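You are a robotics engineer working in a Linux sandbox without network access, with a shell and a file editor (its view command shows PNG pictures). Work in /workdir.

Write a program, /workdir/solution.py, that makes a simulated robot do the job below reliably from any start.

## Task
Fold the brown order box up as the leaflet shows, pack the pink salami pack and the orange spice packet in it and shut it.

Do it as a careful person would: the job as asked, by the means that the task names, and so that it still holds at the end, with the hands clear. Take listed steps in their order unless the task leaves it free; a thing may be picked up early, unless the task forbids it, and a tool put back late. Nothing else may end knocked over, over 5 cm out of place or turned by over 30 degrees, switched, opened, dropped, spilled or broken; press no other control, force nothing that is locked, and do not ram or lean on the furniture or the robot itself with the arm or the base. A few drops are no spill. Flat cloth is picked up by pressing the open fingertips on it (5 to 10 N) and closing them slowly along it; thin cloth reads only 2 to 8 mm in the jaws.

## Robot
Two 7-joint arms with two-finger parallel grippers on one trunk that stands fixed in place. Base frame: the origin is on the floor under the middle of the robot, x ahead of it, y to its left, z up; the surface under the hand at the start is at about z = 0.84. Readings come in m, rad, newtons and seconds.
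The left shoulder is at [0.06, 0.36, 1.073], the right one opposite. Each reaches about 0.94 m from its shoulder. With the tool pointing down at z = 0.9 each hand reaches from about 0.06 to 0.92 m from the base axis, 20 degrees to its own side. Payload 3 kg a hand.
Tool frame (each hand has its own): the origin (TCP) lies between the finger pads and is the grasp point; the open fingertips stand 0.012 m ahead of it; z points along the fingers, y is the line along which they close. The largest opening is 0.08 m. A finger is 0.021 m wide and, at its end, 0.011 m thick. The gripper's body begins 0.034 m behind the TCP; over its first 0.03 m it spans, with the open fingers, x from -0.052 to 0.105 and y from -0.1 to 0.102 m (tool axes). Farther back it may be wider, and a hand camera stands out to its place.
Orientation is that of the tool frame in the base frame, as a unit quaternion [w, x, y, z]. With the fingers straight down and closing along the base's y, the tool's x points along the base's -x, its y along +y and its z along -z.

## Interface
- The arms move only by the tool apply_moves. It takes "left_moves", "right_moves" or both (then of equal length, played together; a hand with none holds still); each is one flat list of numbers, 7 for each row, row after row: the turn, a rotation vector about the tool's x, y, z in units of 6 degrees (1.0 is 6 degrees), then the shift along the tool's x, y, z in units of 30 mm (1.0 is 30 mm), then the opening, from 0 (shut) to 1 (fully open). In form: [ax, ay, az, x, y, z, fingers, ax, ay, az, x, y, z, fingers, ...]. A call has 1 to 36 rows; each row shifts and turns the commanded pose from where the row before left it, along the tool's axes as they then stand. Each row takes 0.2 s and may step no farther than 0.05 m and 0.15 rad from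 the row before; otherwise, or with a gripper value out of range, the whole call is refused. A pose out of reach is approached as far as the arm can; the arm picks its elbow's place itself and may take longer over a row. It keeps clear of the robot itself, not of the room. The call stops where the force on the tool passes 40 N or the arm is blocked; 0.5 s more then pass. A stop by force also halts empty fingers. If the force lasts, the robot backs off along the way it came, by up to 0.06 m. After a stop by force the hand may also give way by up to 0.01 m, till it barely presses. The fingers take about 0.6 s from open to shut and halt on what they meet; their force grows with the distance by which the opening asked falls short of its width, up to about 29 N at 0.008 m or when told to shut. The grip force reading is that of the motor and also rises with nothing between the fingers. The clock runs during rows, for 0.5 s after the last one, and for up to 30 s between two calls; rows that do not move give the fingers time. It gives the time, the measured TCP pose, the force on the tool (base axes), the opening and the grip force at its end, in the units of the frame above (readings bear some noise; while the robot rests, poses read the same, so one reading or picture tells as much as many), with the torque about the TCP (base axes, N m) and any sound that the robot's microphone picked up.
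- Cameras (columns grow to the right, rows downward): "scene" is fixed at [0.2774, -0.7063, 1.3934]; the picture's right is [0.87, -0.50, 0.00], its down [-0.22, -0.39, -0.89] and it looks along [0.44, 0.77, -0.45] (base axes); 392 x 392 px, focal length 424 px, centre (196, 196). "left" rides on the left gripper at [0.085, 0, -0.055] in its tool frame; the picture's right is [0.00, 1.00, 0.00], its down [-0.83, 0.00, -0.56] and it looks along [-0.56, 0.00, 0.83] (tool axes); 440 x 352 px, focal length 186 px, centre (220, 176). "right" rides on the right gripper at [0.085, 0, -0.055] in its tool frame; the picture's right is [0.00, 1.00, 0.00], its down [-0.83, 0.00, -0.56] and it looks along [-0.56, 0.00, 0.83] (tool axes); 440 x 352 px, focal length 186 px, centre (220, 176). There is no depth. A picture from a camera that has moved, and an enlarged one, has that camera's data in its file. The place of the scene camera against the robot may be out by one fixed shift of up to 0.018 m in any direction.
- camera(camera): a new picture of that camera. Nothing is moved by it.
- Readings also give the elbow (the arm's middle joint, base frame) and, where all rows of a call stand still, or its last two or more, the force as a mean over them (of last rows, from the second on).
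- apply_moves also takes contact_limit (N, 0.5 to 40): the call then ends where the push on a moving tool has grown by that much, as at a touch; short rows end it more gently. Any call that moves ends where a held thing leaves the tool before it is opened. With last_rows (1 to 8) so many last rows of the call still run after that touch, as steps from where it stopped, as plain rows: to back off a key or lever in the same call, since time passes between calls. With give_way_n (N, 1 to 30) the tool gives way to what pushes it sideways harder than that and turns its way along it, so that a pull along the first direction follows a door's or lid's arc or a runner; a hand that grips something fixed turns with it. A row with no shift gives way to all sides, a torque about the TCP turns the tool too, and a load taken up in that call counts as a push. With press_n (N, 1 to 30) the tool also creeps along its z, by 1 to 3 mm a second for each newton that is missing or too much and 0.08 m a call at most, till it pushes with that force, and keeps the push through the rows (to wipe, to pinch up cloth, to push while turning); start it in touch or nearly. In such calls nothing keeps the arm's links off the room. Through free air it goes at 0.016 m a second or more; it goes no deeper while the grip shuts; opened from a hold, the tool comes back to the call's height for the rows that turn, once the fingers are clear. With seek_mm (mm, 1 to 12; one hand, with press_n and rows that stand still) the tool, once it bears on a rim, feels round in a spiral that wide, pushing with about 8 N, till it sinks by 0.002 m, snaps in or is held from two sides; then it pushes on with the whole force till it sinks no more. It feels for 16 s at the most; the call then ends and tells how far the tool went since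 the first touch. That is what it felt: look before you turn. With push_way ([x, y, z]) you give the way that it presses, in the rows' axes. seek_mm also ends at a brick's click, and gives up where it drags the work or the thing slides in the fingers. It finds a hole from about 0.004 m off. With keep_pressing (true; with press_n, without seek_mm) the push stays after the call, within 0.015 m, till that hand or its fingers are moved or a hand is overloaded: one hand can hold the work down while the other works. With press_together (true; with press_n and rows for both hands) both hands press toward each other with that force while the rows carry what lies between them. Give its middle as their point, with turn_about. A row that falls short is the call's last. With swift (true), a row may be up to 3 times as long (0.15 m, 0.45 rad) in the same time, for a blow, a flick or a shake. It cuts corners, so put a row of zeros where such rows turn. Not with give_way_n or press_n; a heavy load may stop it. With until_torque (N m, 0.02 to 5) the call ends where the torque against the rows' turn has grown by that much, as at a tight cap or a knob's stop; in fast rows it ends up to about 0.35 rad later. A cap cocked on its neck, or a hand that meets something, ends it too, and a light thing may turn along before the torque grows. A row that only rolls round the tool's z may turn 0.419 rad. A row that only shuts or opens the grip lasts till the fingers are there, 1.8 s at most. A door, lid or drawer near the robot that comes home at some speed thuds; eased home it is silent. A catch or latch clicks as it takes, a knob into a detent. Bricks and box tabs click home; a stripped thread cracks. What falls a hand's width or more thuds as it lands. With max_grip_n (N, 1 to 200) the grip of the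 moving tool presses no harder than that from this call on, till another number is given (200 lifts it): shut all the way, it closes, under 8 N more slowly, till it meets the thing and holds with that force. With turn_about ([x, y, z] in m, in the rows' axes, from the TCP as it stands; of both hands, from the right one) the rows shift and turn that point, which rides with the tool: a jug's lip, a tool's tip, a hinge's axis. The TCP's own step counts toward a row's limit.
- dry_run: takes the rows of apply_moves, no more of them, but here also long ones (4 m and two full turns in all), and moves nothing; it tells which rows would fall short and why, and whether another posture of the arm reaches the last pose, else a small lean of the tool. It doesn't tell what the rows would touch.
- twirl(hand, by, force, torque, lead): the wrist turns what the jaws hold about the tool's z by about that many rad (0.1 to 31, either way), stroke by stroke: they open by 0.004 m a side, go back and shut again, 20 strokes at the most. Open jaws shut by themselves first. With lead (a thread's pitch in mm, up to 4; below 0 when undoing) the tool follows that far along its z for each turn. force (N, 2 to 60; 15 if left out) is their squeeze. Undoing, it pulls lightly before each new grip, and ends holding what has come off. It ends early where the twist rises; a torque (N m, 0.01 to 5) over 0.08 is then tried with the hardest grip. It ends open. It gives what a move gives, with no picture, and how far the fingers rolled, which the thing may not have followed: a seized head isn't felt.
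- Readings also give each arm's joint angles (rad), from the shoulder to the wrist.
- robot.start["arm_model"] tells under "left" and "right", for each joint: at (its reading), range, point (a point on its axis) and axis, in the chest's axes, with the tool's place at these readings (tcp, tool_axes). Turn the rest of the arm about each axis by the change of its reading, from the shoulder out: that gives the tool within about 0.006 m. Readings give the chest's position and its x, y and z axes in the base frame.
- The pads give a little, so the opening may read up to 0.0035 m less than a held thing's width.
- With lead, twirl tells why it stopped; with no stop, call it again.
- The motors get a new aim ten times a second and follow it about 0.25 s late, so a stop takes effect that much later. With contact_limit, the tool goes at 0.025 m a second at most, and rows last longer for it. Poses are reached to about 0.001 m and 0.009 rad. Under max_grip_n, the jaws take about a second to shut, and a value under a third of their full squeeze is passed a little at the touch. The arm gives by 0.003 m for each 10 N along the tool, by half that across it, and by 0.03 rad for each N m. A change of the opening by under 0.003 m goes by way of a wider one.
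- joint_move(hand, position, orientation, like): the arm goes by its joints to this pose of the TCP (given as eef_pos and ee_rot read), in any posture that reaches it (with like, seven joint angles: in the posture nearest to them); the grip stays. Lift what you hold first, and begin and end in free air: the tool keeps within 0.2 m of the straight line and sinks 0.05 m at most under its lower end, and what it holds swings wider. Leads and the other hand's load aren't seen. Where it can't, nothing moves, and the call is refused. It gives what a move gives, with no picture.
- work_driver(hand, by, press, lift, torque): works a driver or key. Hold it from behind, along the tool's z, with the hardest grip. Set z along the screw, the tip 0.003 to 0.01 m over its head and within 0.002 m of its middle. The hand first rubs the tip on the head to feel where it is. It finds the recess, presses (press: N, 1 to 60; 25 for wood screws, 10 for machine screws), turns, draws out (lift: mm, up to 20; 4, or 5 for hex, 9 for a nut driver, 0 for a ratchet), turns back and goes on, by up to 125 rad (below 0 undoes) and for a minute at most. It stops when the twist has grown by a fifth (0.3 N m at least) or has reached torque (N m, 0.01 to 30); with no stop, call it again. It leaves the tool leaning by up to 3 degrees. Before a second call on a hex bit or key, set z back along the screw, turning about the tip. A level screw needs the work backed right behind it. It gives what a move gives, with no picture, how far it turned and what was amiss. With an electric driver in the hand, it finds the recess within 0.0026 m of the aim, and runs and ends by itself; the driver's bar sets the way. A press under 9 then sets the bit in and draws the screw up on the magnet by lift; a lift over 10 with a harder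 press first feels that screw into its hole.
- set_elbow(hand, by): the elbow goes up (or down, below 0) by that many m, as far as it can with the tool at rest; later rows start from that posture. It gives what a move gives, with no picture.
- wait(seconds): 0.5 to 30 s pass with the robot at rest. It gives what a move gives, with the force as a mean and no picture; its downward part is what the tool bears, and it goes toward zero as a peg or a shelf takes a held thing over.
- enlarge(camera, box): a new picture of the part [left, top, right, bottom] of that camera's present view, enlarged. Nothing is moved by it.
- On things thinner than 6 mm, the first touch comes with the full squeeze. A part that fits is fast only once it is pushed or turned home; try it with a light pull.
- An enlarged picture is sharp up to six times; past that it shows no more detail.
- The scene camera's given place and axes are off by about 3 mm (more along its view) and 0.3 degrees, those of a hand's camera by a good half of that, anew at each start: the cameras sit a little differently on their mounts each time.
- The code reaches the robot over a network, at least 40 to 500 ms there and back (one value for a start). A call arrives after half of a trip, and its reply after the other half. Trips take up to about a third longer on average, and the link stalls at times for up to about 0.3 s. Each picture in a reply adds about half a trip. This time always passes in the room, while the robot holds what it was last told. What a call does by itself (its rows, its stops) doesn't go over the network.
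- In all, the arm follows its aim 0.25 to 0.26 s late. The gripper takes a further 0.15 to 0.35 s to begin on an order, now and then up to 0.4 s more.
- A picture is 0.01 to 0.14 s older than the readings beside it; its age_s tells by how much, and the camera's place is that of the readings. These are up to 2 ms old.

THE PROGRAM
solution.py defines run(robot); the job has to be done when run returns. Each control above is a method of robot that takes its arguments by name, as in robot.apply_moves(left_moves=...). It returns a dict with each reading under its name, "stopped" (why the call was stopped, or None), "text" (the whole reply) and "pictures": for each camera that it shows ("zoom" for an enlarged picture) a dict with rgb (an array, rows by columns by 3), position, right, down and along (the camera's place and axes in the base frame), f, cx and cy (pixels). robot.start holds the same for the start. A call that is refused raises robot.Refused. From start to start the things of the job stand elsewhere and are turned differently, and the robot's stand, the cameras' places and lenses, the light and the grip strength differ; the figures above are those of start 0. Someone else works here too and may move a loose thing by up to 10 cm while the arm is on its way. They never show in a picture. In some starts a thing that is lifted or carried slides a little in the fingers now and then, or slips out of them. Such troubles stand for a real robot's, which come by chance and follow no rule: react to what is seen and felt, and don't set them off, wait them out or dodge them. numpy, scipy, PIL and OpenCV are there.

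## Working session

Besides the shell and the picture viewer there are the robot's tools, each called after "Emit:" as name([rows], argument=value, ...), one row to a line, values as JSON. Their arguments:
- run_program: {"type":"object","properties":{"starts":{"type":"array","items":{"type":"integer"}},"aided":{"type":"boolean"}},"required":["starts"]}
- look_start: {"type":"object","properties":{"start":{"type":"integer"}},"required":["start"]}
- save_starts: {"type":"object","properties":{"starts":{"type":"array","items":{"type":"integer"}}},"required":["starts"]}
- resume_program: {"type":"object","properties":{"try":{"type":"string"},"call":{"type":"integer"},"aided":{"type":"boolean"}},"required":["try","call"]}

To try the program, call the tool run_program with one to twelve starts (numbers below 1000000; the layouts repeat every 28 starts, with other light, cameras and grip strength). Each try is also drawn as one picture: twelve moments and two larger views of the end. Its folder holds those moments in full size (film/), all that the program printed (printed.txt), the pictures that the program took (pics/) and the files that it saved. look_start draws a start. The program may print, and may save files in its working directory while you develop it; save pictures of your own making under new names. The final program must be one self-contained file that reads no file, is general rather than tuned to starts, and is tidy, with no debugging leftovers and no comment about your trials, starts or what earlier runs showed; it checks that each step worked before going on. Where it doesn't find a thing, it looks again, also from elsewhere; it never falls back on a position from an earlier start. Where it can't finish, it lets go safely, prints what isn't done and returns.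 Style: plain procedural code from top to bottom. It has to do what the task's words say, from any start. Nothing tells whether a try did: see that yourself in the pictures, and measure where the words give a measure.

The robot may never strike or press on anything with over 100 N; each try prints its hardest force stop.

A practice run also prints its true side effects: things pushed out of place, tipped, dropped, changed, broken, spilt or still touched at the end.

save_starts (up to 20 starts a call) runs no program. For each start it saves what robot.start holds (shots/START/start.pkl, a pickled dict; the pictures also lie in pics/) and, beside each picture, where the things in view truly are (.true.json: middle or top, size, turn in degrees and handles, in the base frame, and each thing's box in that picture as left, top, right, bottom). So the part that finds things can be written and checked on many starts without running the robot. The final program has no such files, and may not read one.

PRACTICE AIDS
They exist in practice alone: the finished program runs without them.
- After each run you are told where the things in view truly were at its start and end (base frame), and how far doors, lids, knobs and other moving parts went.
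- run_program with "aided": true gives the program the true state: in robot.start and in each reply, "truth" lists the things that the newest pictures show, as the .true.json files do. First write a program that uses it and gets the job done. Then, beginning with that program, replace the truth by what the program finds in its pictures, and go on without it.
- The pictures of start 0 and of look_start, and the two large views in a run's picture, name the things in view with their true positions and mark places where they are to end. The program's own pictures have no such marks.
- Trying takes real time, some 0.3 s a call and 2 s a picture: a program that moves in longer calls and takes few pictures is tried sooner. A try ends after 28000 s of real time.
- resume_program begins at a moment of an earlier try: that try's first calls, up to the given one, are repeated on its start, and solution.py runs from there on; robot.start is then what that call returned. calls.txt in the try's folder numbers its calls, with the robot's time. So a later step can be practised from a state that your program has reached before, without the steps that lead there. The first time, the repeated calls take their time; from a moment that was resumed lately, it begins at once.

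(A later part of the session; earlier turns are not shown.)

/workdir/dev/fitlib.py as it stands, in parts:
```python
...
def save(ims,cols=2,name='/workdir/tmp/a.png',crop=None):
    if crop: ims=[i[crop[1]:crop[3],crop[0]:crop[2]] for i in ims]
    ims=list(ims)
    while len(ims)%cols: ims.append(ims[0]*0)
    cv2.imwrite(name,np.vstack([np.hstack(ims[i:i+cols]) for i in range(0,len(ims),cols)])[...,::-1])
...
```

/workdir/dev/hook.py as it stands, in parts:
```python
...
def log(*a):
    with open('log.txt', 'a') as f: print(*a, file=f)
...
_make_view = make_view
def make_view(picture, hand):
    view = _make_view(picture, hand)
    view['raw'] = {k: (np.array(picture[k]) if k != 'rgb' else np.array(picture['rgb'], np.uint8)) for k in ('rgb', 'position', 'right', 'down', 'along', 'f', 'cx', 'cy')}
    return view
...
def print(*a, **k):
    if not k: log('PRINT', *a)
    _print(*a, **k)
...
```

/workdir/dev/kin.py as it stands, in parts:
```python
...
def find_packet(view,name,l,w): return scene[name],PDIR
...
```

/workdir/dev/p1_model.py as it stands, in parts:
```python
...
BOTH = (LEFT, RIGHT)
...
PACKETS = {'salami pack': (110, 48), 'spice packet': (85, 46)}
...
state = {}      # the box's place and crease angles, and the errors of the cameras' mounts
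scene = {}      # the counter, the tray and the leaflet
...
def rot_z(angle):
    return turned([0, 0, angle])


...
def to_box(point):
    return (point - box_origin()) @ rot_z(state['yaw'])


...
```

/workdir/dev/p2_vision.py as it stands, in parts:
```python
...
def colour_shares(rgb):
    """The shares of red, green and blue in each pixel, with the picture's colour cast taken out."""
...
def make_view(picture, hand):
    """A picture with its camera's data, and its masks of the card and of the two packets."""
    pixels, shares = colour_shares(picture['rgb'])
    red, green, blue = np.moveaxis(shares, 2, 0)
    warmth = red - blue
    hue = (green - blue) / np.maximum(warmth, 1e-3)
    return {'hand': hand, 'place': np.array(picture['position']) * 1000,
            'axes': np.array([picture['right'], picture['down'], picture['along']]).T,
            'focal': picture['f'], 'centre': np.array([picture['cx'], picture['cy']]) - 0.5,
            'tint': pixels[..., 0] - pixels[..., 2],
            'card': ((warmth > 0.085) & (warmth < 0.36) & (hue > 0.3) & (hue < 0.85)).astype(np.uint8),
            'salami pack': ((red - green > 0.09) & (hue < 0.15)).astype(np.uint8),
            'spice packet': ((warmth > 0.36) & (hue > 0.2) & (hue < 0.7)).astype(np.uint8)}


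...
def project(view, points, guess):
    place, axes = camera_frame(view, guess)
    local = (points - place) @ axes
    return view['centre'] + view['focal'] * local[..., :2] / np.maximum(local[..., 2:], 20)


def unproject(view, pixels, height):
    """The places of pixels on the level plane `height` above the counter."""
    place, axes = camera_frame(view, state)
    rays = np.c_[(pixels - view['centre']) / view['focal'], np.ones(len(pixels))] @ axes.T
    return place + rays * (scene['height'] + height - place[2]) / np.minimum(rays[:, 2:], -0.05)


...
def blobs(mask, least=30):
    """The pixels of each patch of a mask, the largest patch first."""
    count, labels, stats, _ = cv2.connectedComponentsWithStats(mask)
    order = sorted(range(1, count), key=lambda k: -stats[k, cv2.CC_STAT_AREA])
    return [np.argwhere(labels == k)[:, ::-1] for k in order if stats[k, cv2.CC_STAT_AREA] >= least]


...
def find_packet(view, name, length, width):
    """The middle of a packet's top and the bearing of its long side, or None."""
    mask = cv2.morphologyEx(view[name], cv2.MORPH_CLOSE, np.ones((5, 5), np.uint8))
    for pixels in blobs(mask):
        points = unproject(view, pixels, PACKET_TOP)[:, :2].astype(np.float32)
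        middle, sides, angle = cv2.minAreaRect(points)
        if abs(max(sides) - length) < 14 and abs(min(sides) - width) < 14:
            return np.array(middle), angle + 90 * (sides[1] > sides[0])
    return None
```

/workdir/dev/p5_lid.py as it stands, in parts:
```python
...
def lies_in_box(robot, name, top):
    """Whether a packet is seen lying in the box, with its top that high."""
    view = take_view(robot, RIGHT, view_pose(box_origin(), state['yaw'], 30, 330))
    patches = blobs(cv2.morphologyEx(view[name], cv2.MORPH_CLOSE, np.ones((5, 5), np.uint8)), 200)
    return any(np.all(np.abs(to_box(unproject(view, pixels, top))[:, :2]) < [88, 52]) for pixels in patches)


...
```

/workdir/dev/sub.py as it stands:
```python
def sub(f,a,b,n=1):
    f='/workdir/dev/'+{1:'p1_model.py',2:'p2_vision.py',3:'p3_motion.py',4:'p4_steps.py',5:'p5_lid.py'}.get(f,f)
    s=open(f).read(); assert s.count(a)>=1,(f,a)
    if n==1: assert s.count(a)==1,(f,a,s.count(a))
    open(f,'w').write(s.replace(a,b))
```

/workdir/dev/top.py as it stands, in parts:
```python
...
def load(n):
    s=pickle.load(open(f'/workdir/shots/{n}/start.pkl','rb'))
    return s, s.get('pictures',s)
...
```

```bash
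cd /workdir; ls runs/065_start7/pics | grep -i "right.png" | tr '\n' ' '; cat > tmp/t.py <<'E'
exec(open('/workdir/dev/fitlib.py').read())
import json
from PIL import Image
D='/workdir/runs/065_start7/pics/'
names=[f for f in sorted(glob.glob(D+'*right.png')) if 700<int(f.split('/')[-1][:3])<745]
print(names)
ims=[];ms=[]
for f in names[1:5]+names[-2:]:
    rgb=np.array(Image.open(f).convert('RGB')); v=make_view(dict(rgb=rgb,position=[0,0,0],right=[1,0,0],down=[0,1,0],along=[0,0,1],f=186,cx=220,cy=176),1)
    ims.append(rgb); ms.append(np.dstack([v['spice packet']*255,v['card']*150,v['salami pack']*255]))
save(ims[:3]+ms[:3]+ims[3:]+ms[3:],cols=3)
E
python3 tmp/t.py
```

```text
000_right.png 002_right.png 003_right.png 006_right.png 009_right.png 049_right.png 112_right.png 115_right.png 118_right.png 209_right.png 236_right.png 267_right.png 281_right.png 305_right.png 339_right.png 349_right.png 383_right.png 442_right.png 559_right.png 571_right.png 608_right.png 677_right.png 681_right.png 684_right.png 705_right.png 708_right.png 711_right.png 714_right.png 736_right.png 740_right.png 743_right.png 764_right.png 770_right.png 805_right.png 812_right.png 875_right.png 894_right.png 901_right.png 936_right.png ['/workdir/runs/065_start7/pics/705_right.png', '/workdir/runs/065_start7/pics/708_right.png', '/workdir/runs/065_start7/pics/711_right.png', '/workdir/runs/065_start7/pics/714_right.png', '/workdir/runs/065_start7/pics/736_right.png', '/workdir/runs/065_start7/pics/740_right.png', '/workdir/runs/065_start7/pics/743_right.png']
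```

View /workdir/tmp/a.png

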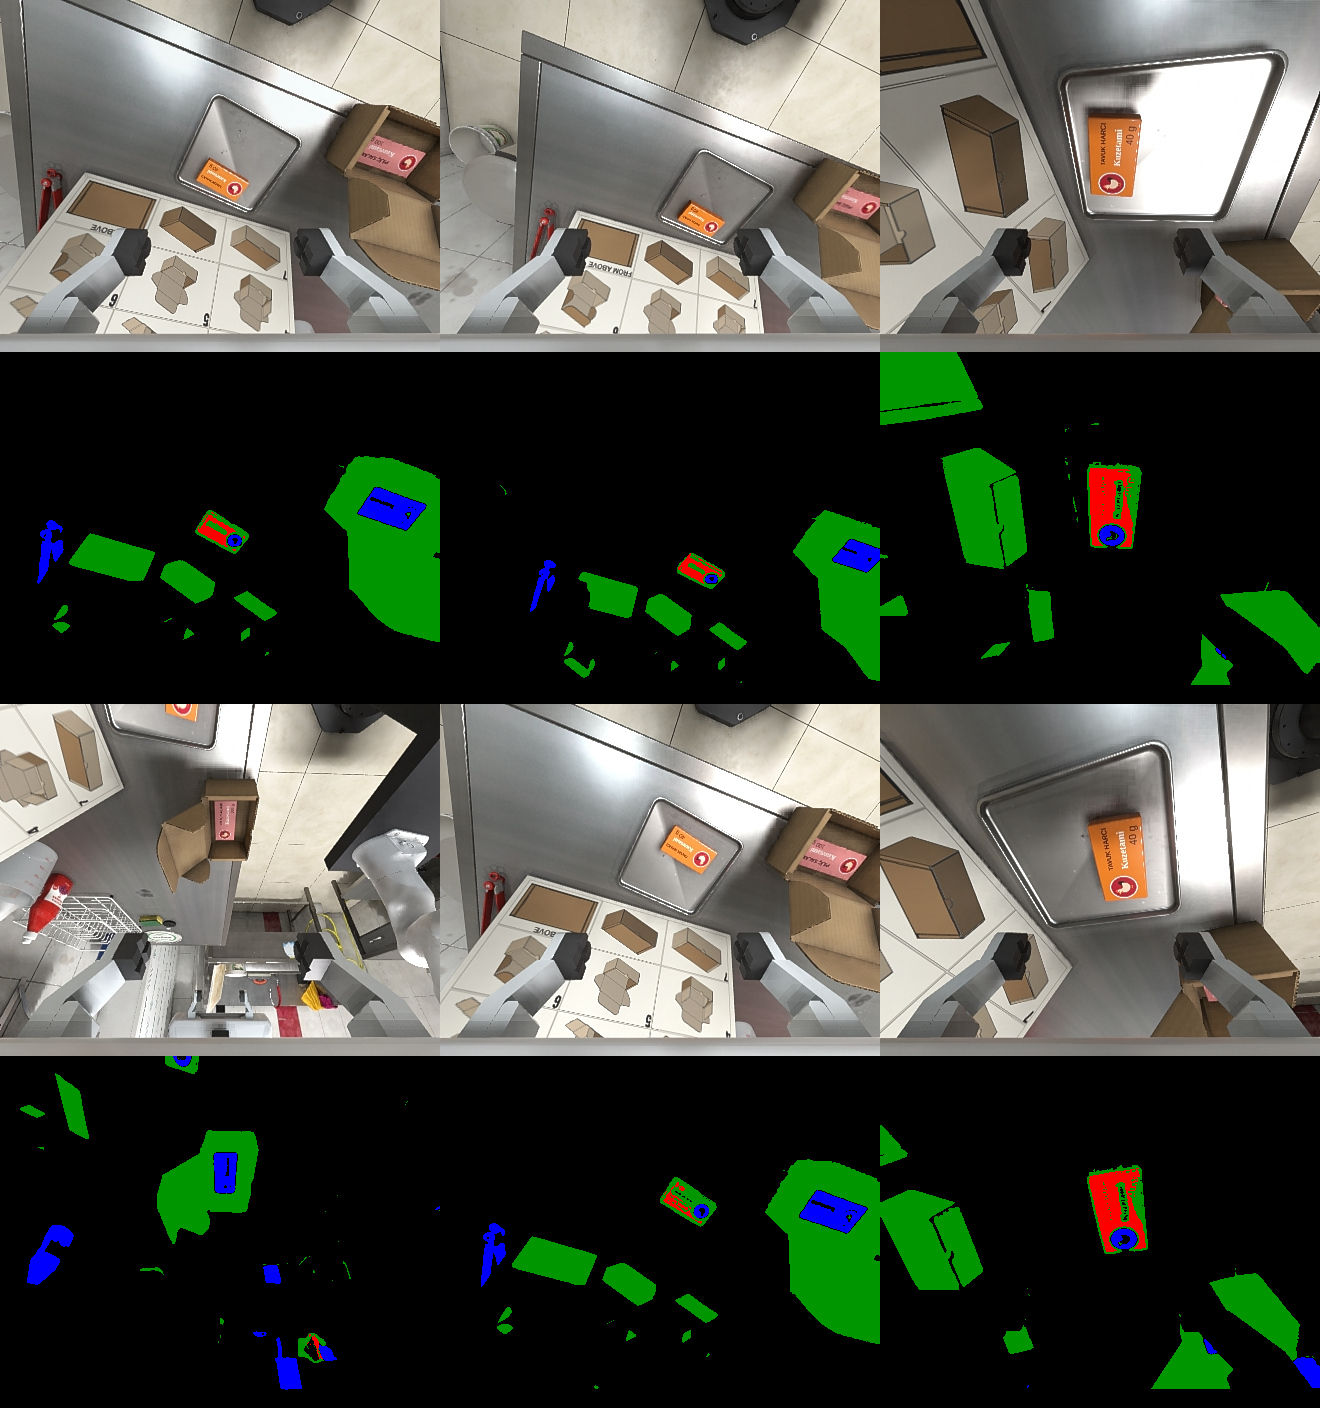

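```bash
cd /workdir; ls shots | wc -l; ls shots/0 shots/0/pics; cat > tmp/t.py <<'E'
exec(open('/workdir/dev/fitlib.py').read())
import json
from PIL import Image
# colour statistics inside the true packets' tops, and of the card, over the saved starts
rows=[]
for sd in sorted(glob.glob('/workdir/shots/*/start.pkl'),key=lambda s:int(s.split('/')[-2])):
    st=pickle.load(open(sd,'rb')); D=sd[:-9]
    tj=glob.glob(D+'pics/*right*.true.json')
    if not tj: continue
    tt=json.load(open(tj[0])); tt=tt['things'] if isinstance(tt,dict) else tt
    pic=st['pictures']['right']; v=make_view(pic,1); px,sh=colour_shares(pic['rgb'])
    state.update({('mount',h,k):0 for h in BOTH for k in range(6)})
    out=D.split('/')[-2]+': '
    for t in tt:
        if t['name'] in('orange spice packet','pink salami pack'):
            c=np.array(t['centre'])*1000; L,W=PACKETS[t['name'].split(' ',1)[1]]
            P=c+np.array([[a*(L/2-5),b*(W/2-5),8] for a,b in((1,1),(1,-1),(-1,-1),(-1,1))])@rot_z(t['yaw']).T
            m=np.zeros(v['card'].shape,np.uint8); cv2.fillPoly(m,[np.round(project(v,P,state)).astype(np.int32)],1)
            if m.sum()<30: continue
            s=sh[m>0]; w=s[:,0]-s[:,2]; rg=s[:,0]-s[:,1]; hue=(s[:,1]-s[:,2])/np.maximum(w,1e-3)
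            q=lambda x:'/'.join('%.2f'%y for y in np.percentile(x,[25,50,75]))
            out+=f"{t['name'][:4]} w{q(w)} rg{q(rg)} h{np.median(hue):.2f} R{np.median(px[m>0][:,0]):.0f} | "
    b=blobs(v['card'],300)
    if b: 
        s=sh[b[0][:,1],b[0][:,0]]; out+='card w%.2f/%.2f rg%.2f/%.2f'%(*np.percentile(s[:,0]-s[:,2],[50,99]),*np.percentile(s[:,0]-s[:,1],[50,99]))
    print(out)
E
python3 tmp/t.py | head -40
```

```text
28
shots/0:
pics
start.pkl

shots/0/pics:
000_left.json
000_left.png
000_left.true.json
000_right.json
000_right.png
000_right.true.json
000_scene.json
000_scene.png
000_scene.true.json
0: pink w0.14/0.14/0.15 rg0.14/0.15/0.16 h-0.05 R193 | oran w0.30/0.38/0.41 rg0.21/0.23/0.25 h0.40 R203 | card w0.13/0.14 rg0.06/0.07
1: pink w0.12/0.13/0.14 rg0.13/0.14/0.15 h-0.09 R232 | oran w0.27/0.35/0.39 rg0.19/0.22/0.23 h0.41 R229 | card w0.13/0.16 rg0.07/0.08
2: pink w0.10/0.12/0.13 rg0.11/0.13/0.14 h-0.09 R236 | oran w0.30/0.38/0.41 rg0.18/0.21/0.23 h0.45 R233 | card w0.11/0.16 rg0.05/0.07
3: pink w0.12/0.14/0.14 rg0.14/0.15/0.15 h-0.08 R207 | oran w0.28/0.43/0.46 rg0.20/0.25/0.26 h0.43 R213 | card w0.12/0.13 rg0.05/0.06
4: pink w0.11/0.12/0.13 rg0.13/0.14/0.14 h-0.11 R201 | oran w0.26/0.36/0.41 rg0.17/0.21/0.23 h0.43 R209 | card w0.12/0.14 rg0.05/0.07
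5: pink w0.09/0.10/0.11 rg0.10/0.11/0.12 h-0.10 R235 | oran w0.23/0.34/0.39 rg0.16/0.19/0.21 h0.46 R228 | card w0.13/0.14 rg0.06/0.07
6: pink w0.11/0.11/0.13 rg0.12/0.12/0.14 h-0.09 R220 | oran w0.25/0.37/0.42 rg0.18/0.21/0.23 h0.44 R217 | card w0.12/0.13 rg0.05/0.06
7: pink w0.09/0.10/0.11 rg0.10/0.11/0.12 h-0.11 R247 | oran w0.25/0.35/0.38 rg0.15/0.19/0.20 h0.48 R243 | card w0.12/0.13 rg0.05/0.06
8: pink w0.12/0.14/0.14 rg0.13/0.15/0.15 h-0.06 R221 | oran w0.24/0.39/0.43 rg0.18/0.24/0.25 h0.41 R226 | card w0.13/0.14 rg0.06/0.06
9: pink w0.11/0.13/0.13 rg0.13/0.14/0.14 h-0.09 R205 | oran w0.24/0.34/0.39 rg0.16/0.20/0.22 h0.44 R211 | card w0.11/0.12 rg0.05/0.06
10: pink w0.08/0.10/0.11 rg0.10/0.11/0.12 h-0.15 R226 | oran w0.26/0.33/0.37 rg0.15/0.19/0.20 h0.46 R222 | card w0.11/0.13 rg0.05/0.06
11: pink w0.11/0.12/0.13 rg0.12/0.14/0.14 h-0.11 R234 | oran w0.24/0.36/0.42 rg0.17/0.21/0.23 h0.45 R237 | card w0.11/0.14 rg0.05/0.07
12: pink w0.10/0.11/0.12 rg0.11/0.12/0.13 h-0.11 R237 | oran w0.25/0.37/0.40 rg0.17/0.20/0.22 h0.46 R237 | card w0.11/0.13 rg0.05/0.06
13: pink w0.06/0.06/0.08 rg0.07/0.08/0.09 h-0.17 R241 | oran w0.18/0.29/0.32 rg0.10/0.13/0.15 h0.56 R241 | card w0.13/0.14 rg0.06/0.07
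14: pink w0.09/0.10/0.11 rg0.10/0.11/0.12 h-0.13 R232 | oran w0.23/0.34/0.40 rg0.16/0.20/0.22 h0.45 R228 | card w0.12/0.14 rg0.05/0.06
15: pink w0.11/0.12/0.13 rg0.13/0.14/0.14 h-0.11 R229 | oran w0.29/0.41/0.45 rg0.20/0.23/0.24 h0.45 R230 | card w0.12/0.13 rg0.05/0.06
16: pink w0.07/0.08/0.09 rg0.08/0.09/0.10 h-0.18 R237 | oran w0.23/0.35/0.40 rg0.15/0.19/0.20 h0.48 R234 | card w0.12/0.14 rg0.06/0.07
17: pink w0.12/0.13/0.14 rg0.13/0.14/0.15 h-0.08 R208 | oran w0.29/0.42/0.46 rg0.20/0.25/0.27 h0.41 R185 | card w0.12/0.13 rg0.05/0.06
18: pink w0.12/0.13/0.14 rg0.13/0.14/0.15 h-0.06 R226 | oran w0.31/0.40/0.43 rg0.20/0.23/0.24 h0.43 R228 | card w0.12/0.13 rg0.05/0.06
19: pink w0.11/0.13/0.14 rg0.12/0.14/0.15 h-0.09 R227 | oran w0.26/0.39/0.44 rg0.18/0.23/0.25 h0.43 R230 | card w0.12/0.14 rg0.05/0.06
20: pink w0.11/0.12/0.13 rg0.12/0.13/0.14 h-0.09 R226 | oran w0.25/0.39/0.43 rg0.16/0.22/0.24 h0.45 R226 | card w0.13/0.14 rg0.06/0.07
21: pink w0.07/0.09/0.10 rg0.08/0.09/0.11 h-0.11 R257 | oran w0.23/0.36/0.40 rg0.15/0.19/0.21 h0.48 R254 | card w0.11/0.13 rg0.05/0.06
22: pink w0.12/0.13/0.14 rg0.13/0.14/0.15 h-0.07 R205 | oran w0.28/0.41/0.44 rg0.19/0.23/0.24 h0.45 R212 | card w0.12/0.14 rg0.05/0.06
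23: pink w0.09/0.11/0.12 rg0.11/0.12/0.13 h-0.14 R238 | oran w0.28/0.37/0.40 rg0.18/0.22/0.23 h0.43 R229 | card w0.11/0.13 rg0.05/0.06
24: pink w0.11/0.13/0.14 rg0.12/0.14/0.15 h-0.09 R238 | oran w0.26/0.40/0.45 rg0.19/0.24/0.26 h0.41 R217 | card w0.11/0.13 rg0.05/0.06
25: pink w0.06/0.07/0.09 rg0.07/0.09/0.10 h-0.18 R245 | oran w0.21/0.31/0.33 rg0.12/0.15/0.17 h0.51 R243 | card w0.11/0.13 rg0.05/0.06
26: pink w0.05/0.06/0.08 rg0.07/0.08/0.10 h-0.25 R236 | card w0.15/0.29 rg0.04/0.07
27: pink w0.11/0.12/0.13 rg0.12/0.13/0.14 h-0.10 R240 | oran w0.20/0.28/0.36 rg0.15/0.18/0.21 h0.42 R241 | card w0.12/0.13 rg0.05/0.06
```

```bash
cd /workdir; cat > tmp/e.py <<'E'
exec(open('/workdir/dev/sub.py').read())
sub(2,"""    hue = (green - blue) / np.maximum(warmth, 1e-3)
""","""    hue = (green - blue) / np.maximum(warmth, 1e-3)
    tint = pixels[..., 0] - pixels[..., 2]
    brown = (warmth > 0.085) & (warmth < 0.36) & (hue > 0.3) & (hue < 0.85)
    orange = (((warmth > 0.36) & (tint > 45)) | ((warmth > 0.22) & (tint > 115))) & (hue > 0.2) & (hue < 0.8)
    pink = (red - green > 0.045) & (red - green < 0.25) & (green - blue < 0.012)
""")
sub(2,"""            'tint': pixels[..., 0] - pixels[..., 2],
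            'card': ((warmth > 0.085) & (warmth < 0.36) & (hue > 0.3) & (hue < 0.85)).astype(np.uint8),
            'salami pack': ((red - green > 0.09) & (hue < 0.15)).astype(np.uint8),
            'spice packet': ((warmth > 0.36) & (hue > 0.2) & (hue < 0.7)).astype(np.uint8)}
""","""            'tint': tint, 'salami pack': closed(pink), 'spice packet': closed(orange),
            'card': brown & (1 - cv2.dilate(closed(orange), np.ones((5, 5), np.uint8)))}
""")
sub(2,"""def make_view(picture, hand):""","""def closed(mask):
    return cv2.morphologyEx(mask.astype(np.uint8), cv2.MORPH_CLOSE, np.ones((5, 5), np.uint8))


def make_view(picture, hand):""")
sub(2,"""    mask = cv2.morphologyEx(view[name], cv2.MORPH_CLOSE, np.ones((5, 5), np.uint8))
    for pixels in blobs(mask):
""","""    for pixels in blobs(view[name]):
""")
sub(2,"""        if abs(max(sides) - length) < 14 and abs(min(sides) - width) < 14:
""","""        filled = cv2.contourArea(cv2.convexHull(points)) > 0.8 * sides[0] * sides[1]
        if filled and abs(max(sides) - length) < 14 and abs(min(sides) - width) < 16:
""")
sub(5,"""    patches = blobs(cv2.morphologyEx(view[name], cv2.MORPH_CLOSE, np.ones((5, 5), np.uint8)), 200)
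    return any(np.all(np.abs(to_box(unproject(view, pixels, top))[:, :2]) < [88, 52]) for pixels in patches)
""","""    return any(np.all(np.abs(to_box(unproject(view, pixels, top))[:, :2]) < [88, 52]) for pixels in blobs(view[name], 200))
""")
E
cp -r dev tmp/dev_065; python3 tmp/e.py; cat > dev/t_packets.py <<'E'
exec(open('/workdir/dev/fitlib.py').read())
import json
from PIL import Image
scene['height']=840.; state.update({('mount',h,k):0 for h in BOTH for k in range(6)})
for sd in sorted(glob.glob('/workdir/shots/*/start.pkl'),key=lambda s:int(s.split('/')[-2])):
    st=pickle.load(open(sd,'rb')); D=sd[:-9]; T={}
    for f in glob.glob(D+'pics/*.true.json'):
        tt=json.load(open(f)); T.update({t['name']:t for t in (tt['things'] if isinstance(tt,dict) else tt)})
    out=D.split('/')[-2]+':'
    for cam in ('right','left'):
      v=make_view(st['pictures'][cam],1)
      for n,(L,W) in PACKETS.items():
        t=[t for k,t in T.items() if k.endswith(n)][0]; f=find_packet(v,n,L,W)
        if f: out+=f" {cam[0]}{n[:2]} {np.round(f[0]-np.array(t['centre'][:2])*1000).astype(int)} {(f[1]-t['yaw']+90)%180-90:.0f}"
        elif cam=='right': out+=f" {n[:2]} NONE@{project(v,np.array(t['centre'])*1000,state).astype(int)}"
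    print(out)
E
python3 dev/t_packets.py
```

```text
0: rsa [-2 -2] 1 rsp [-1 -2] 1 lsp [-2  8] 1
1: sa NONE@[291 145] rsp [-4 -3] 1 lsp [-8 -1] 0
2: sa NONE@[251 138] rsp [-4  0] 0
3: sa NONE@[287 131] rsp [-2 -3] -0
4: sa NONE@[158 186] rsp [-9  0] 0
5: sa NONE@[161 106] rsp [1 1] 0
6: rsa [-1 -1] -0 rsp [-3 -1] -0 lsp [-3  7] 0
7: sa NONE@[249 130] rsp [-2  0] 0 lsp [-5  4] 1
8: rsa [-1  2] 0 rsp [-2  2] 1
9: sa NONE@[228 148] rsp [-5  2] 1
10: sa NONE@[184 184] rsp [-5 -4] -1 lsp [-6 11] -0
11: sa NONE@[146 142] rsp [1 1] -0
12: sa NONE@[172 185] rsp [-3  2] -0 lsp [-8 10] -1
13: rsa [-3  2] 1 rsp [-1  1] 1
14: sa NONE@[185 172] rsp [-5 -2] 0 lsp [-8  7] -2
15: sa NONE@[197 159] rsp [ 1 -1] -1
16: sa NONE@[195 159] rsp [-3  2] -0
17: rsa [ 0 -2] 0 rsp [-2 -3] -1
18: sa NONE@[241 119] rsp [3 0] -0
19: rsa [-7  0] 1 rsp [-5 -1] 0
20: rsa [-3  1] -0 rsp [ 1 -1] -1 lsp [-4 11] 1
21: rsa [-2 -1] 0 rsp [ 0 -2] -0 lsp [-5  9] 0
22: rsa [-1 -2] -0 rsp [-2 -1] -0
23: sa NONE@[193 201] rsp [-5  1] -0
24: rsa [-5  2] 1 rsp [-3  0] 1 lsp [-6  6] 0
25: sa NONE@[212 172] rsp [-1  1] 1
26: sa NONE@[421 212] sp NONE@[453 215]
27: sa NONE@[234 174] rsp [-6 -4] -1 lsa [25 60] 66
```

```bash
cd /workdir; cat > tmp/t.py <<'E'
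exec(open('/workdir/dev/fitlib.py').read())
ims=[]
for s,(x,y) in ((1,(291,145)),(4,(158,186)),(9,(228,148)),(16,(195,159)),(25,(212,172)),(13,(220,170))):
    st=pickle.load(open(f'/workdir/shots/{s}/start.pkl','rb')); p=st['pictures']['right']; v=make_view(p,1)
    c=lambda a:cv2.resize(np.ascontiguousarray(a[y-50:y+50,x-55:x+55]),None,fx=2,fy=2,interpolation=cv2.INTER_NEAREST)
    ims.append(np.vstack([c(p['rgb']),c(np.dstack([v['spice packet']*255,v['card']*150,v['salami pack']*255]).astype(np.uint8))]))
save(ims,cols=6)
E
python3 tmp/t.py
```

```text
(no output)
```

View /workdir/tmp/a.png

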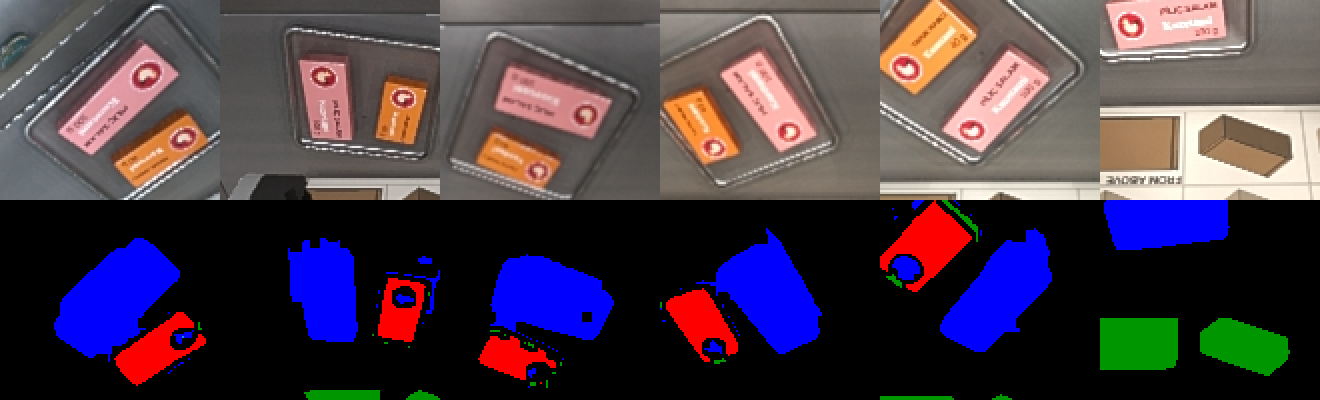

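```bash
cd /workdir; cat > tmp/e.py <<'E'
exec(open('/workdir/dev/sub.py').read())
sub(2,"""    pink = (red - green > 0.045) & (red - green < 0.25) & (green - blue < 0.012)
""","""    pink = (pixels[..., 0] - pixels[..., 1] > 33) & (red - green < 0.25) & (hue < 0.15)
""")
E
python3 tmp/e.py; python3 dev/t_packets.py; cat > tmp/t.py <<'E'
exec(open('/workdir/dev/fitlib.py').read())
import json,re
from PIL import Image
# packet finder on the close views of run 065, and whether the packets are seen in the box
for D in sorted(glob.glob('/workdir/runs/065_start*')):
    L=open(D+'/log.txt').read(); m=re.search(r'== pack_salami call (\d+)',L); e=re.search(r'== shut_lid call (\d+)',L)
    if not m: continue
    d=pickle.load(open(D+'/at_pack_salami.pkl','rb')); state.update(d['state']); scene.update(d['scene']); out=D[-7:]
    for f in sorted(glob.glob(D+'/pics/*right.png')):
        k=int(f.split('/')[-1][:3])
        if not int(m[1])<k<int(e[1])+6: continue
        j=json.load(open(f[:-3]+'json')); j['rgb']=np.array(Image.open(f).convert('RGB'))
        if 'f' not in j: print(j.keys()); raise SystemExit
        v=make_view(j,1); out+=f' |{k}'
        for n,(l,w) in PACKETS.items():
            r=find_packet(v,n,l,w)
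            if r: out+=f' {n[:2]}{np.round(r[0]).astype(int)}'
            if any(np.all(np.abs(to_box(unproject(v,p,21 if n[1]=='a' else 39))[:,:2])<[88,52]) for p in blobs(v[n],200)): out+=f' IN-{n[:2]}'
    print(out)
E
python3 tmp/t.py
```

```text
0: rsa [-1 -2] 1 rsp [-1 -2] 1 lsa [-2  4] 1 lsp [-2  8] 1
1: rsa [-2 -1] -1 rsp [-4 -3] 1 lsa [-6 -3] 0 lsp [-8 -1] 0
2: rsa [-3  0] 0 rsp [-4  0] 0
3: rsa [-2 -2] 1 rsp [-2 -3] -0
4: rsa [-8  0] 0 rsp [-9  0] 0
5: rsa [0 2] -0 rsp [1 1] 0
6: rsa [-1 -1] 0 rsp [-3 -1] -0 lsa [ 0 19] -1 lsp [-3  7] 0
7: rsa [-1  0] 1 rsp [-2  0] 0 lsp [-5  4] 1
8: rsa [-2  2] 0 rsp [-2  2] 1
9: rsa [-2  1] -0 rsp [-5  2] 1
10: rsa [-3 -4] -0 rsp [-5 -4] -1 lsp [-6 11] -0
11: rsa [2 2] -0 rsp [1 1] -0
12: rsa [-5  2] 1 rsp [-3  2] -0 lsp [-8 10] -1
13: rsa [-2  1] 1 rsp [-1  1] 1
14: rsa [-3 -1] -0 rsp [-5 -2] 0 lsp [-8  7] -2
15: rsa [-2  0] 0 rsp [ 1 -1] -1
16: rsa [-2  2] 0 rsp [-3  2] -0
17: rsa [ 0 -1] 1 rsp [-2 -3] -1
18: rsa [ 4 -1] 0 rsp [3 0] -0
19: rsa [-7 -1] 1 rsp [-5 -1] 0
20: rsa [-2  1] -0 rsp [ 1 -1] -1 lsp [-4 11] 1
21: rsa [-1 -1] -0 rsp [ 0 -2] -0 lsp [-5  9] 0
22: rsa [-1 -1] -0 rsp [-2 -1] -0
23: rsa [-3 -1] 0 rsp [-5  1] -0
24: rsa [-4  1] -0 rsp [-3  0] 1 lsp [-6  6] 0
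25: rsa [-3  3] -0 rsp [-1  1] 1 lsa [ 3 25] 3
26: sa NONE@[421 212] sp NONE@[453 215] lsa [765 589] -90
27: rsa [-3 -4] 0 rsp [-6 -4] -1
_start0 |686 |690 sa[683 -71] sp[602 -72] |693 sa[685 -72] |714 sa[588 186] IN-sa |717 sa[587 189] IN-sa sp[601 -72] |720 IN-sa sp[604 -75] |741 IN-sa sp[594 190] IN-sp
start14 |675 sa[ 621 -202] sp[ 661 -132] |678 sa[ 621 -202] sp[ 661 -132] |681 sa[ 623 -202] |706 sa[601 181] IN-sa |709 sa[601 189] IN-sa sp[ 664 -125] |712 |715 sa[601 188] IN-sa sp[ 664 -126] |738 IN-sa sp[601 183] IN-sp
start21 |694 |698 sa[649 -97] sp[624 -21] |701 sa[649 -97] sp[624 -23] |724 sa[590 217] IN-sa sp[622 -18] |727 sa[591 222] IN-sa sp[623 -19] |730 sp[625 -19] |755 sp[590 224] IN-sp
start22 |680 |684 sa[635  18] sp[639 -63] |687 sa[633  20] sp[639 -59] |710 sa[583 221] IN-sa |713 sa[585 225] IN-sa sp[640 -65] |716 sp[641 -64] |741 sp[584 223] IN-sp
_start6 |681 |685 sa[ 646 -115] sp[ 724 -136] |688 sa[ 647 -114] sp[ 723 -136] |711 sa[617 174] IN-sa |714 sa[618 187] IN-sa sp[ 724 -137] |717 IN-sa sp[ 722 -139] |720 |723 sp[ 725 -138] |746 IN-sa sp[616 183] IN-sp
_start7 |677 |681 sa[677 -69] sp[756 -85] |684 sa[679 -69] sp[757 -86] |705 sa[619 161] IN-sa |708 sa[620 167] IN-sa sp[757 -86] |711 IN-sa sp[755 -88] |714 sp[759 -86] |736 sa[620 162] IN-sa |740 sa[620 167] IN-sa sp[687 -69] |743 sp[688 -69] |764 IN-sa sp[624 169] IN-sp
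_start8 |693 |697 sa[ 666 -105] sp[607 -50] |700 sa[ 667 -104] sp[608 -52] |723 sa[589 215] IN-sa |726 sa[589 219] IN-sa sp[606 -48] |729 IN-sa sp[606 -50] |752 IN-sa sp[590 220] IN-sp
```

```bash
cd /workdir; cat > tmp/t.py <<'E'
exec(open('/workdir/dev/fitlib.py').read())
import json
from PIL import Image
ims=[];ms=[]
for s,k in ((14,712),(6,720),(0,686)):
    D=f'/workdir/runs/065_start{s}'; f=f'{D}/pics/{k}_right.png'
    d=pickle.load(open(D+'/at_pack_salami.pkl','rb')); state.update(d['state']); scene.update(d['scene'])
    j=json.load(open(f[:-3]+'json')); j['rgb']=np.array(Image.open(f).convert('RGB')); v=make_view(j,1)
    for p in blobs(v['spice packet'])[:2]:
        P=unproject(v,p,21)[:,:2].astype(np.float32); r=cv2.minAreaRect(P); print(s,r[1],cv2.contourArea(cv2.convexHull(P))/r[1][0]/r[1][1])
    ims.append(j['rgb']); ms.append(np.dstack([v['spice packet']*255,v['card']*150,v['salami pack']*255]).astype(np.uint8))
save(ims+ms,cols=3)
E
python3 tmp/t.py
```

```text
14 (41.508670806884766, 78.9085922241211) 0.5507577300632469
6 (87.70164489746094, 44.121822357177734) 0.7584718390686631
0 (614.4503173828125, 5095.064453125) 0.5566334023513578
```

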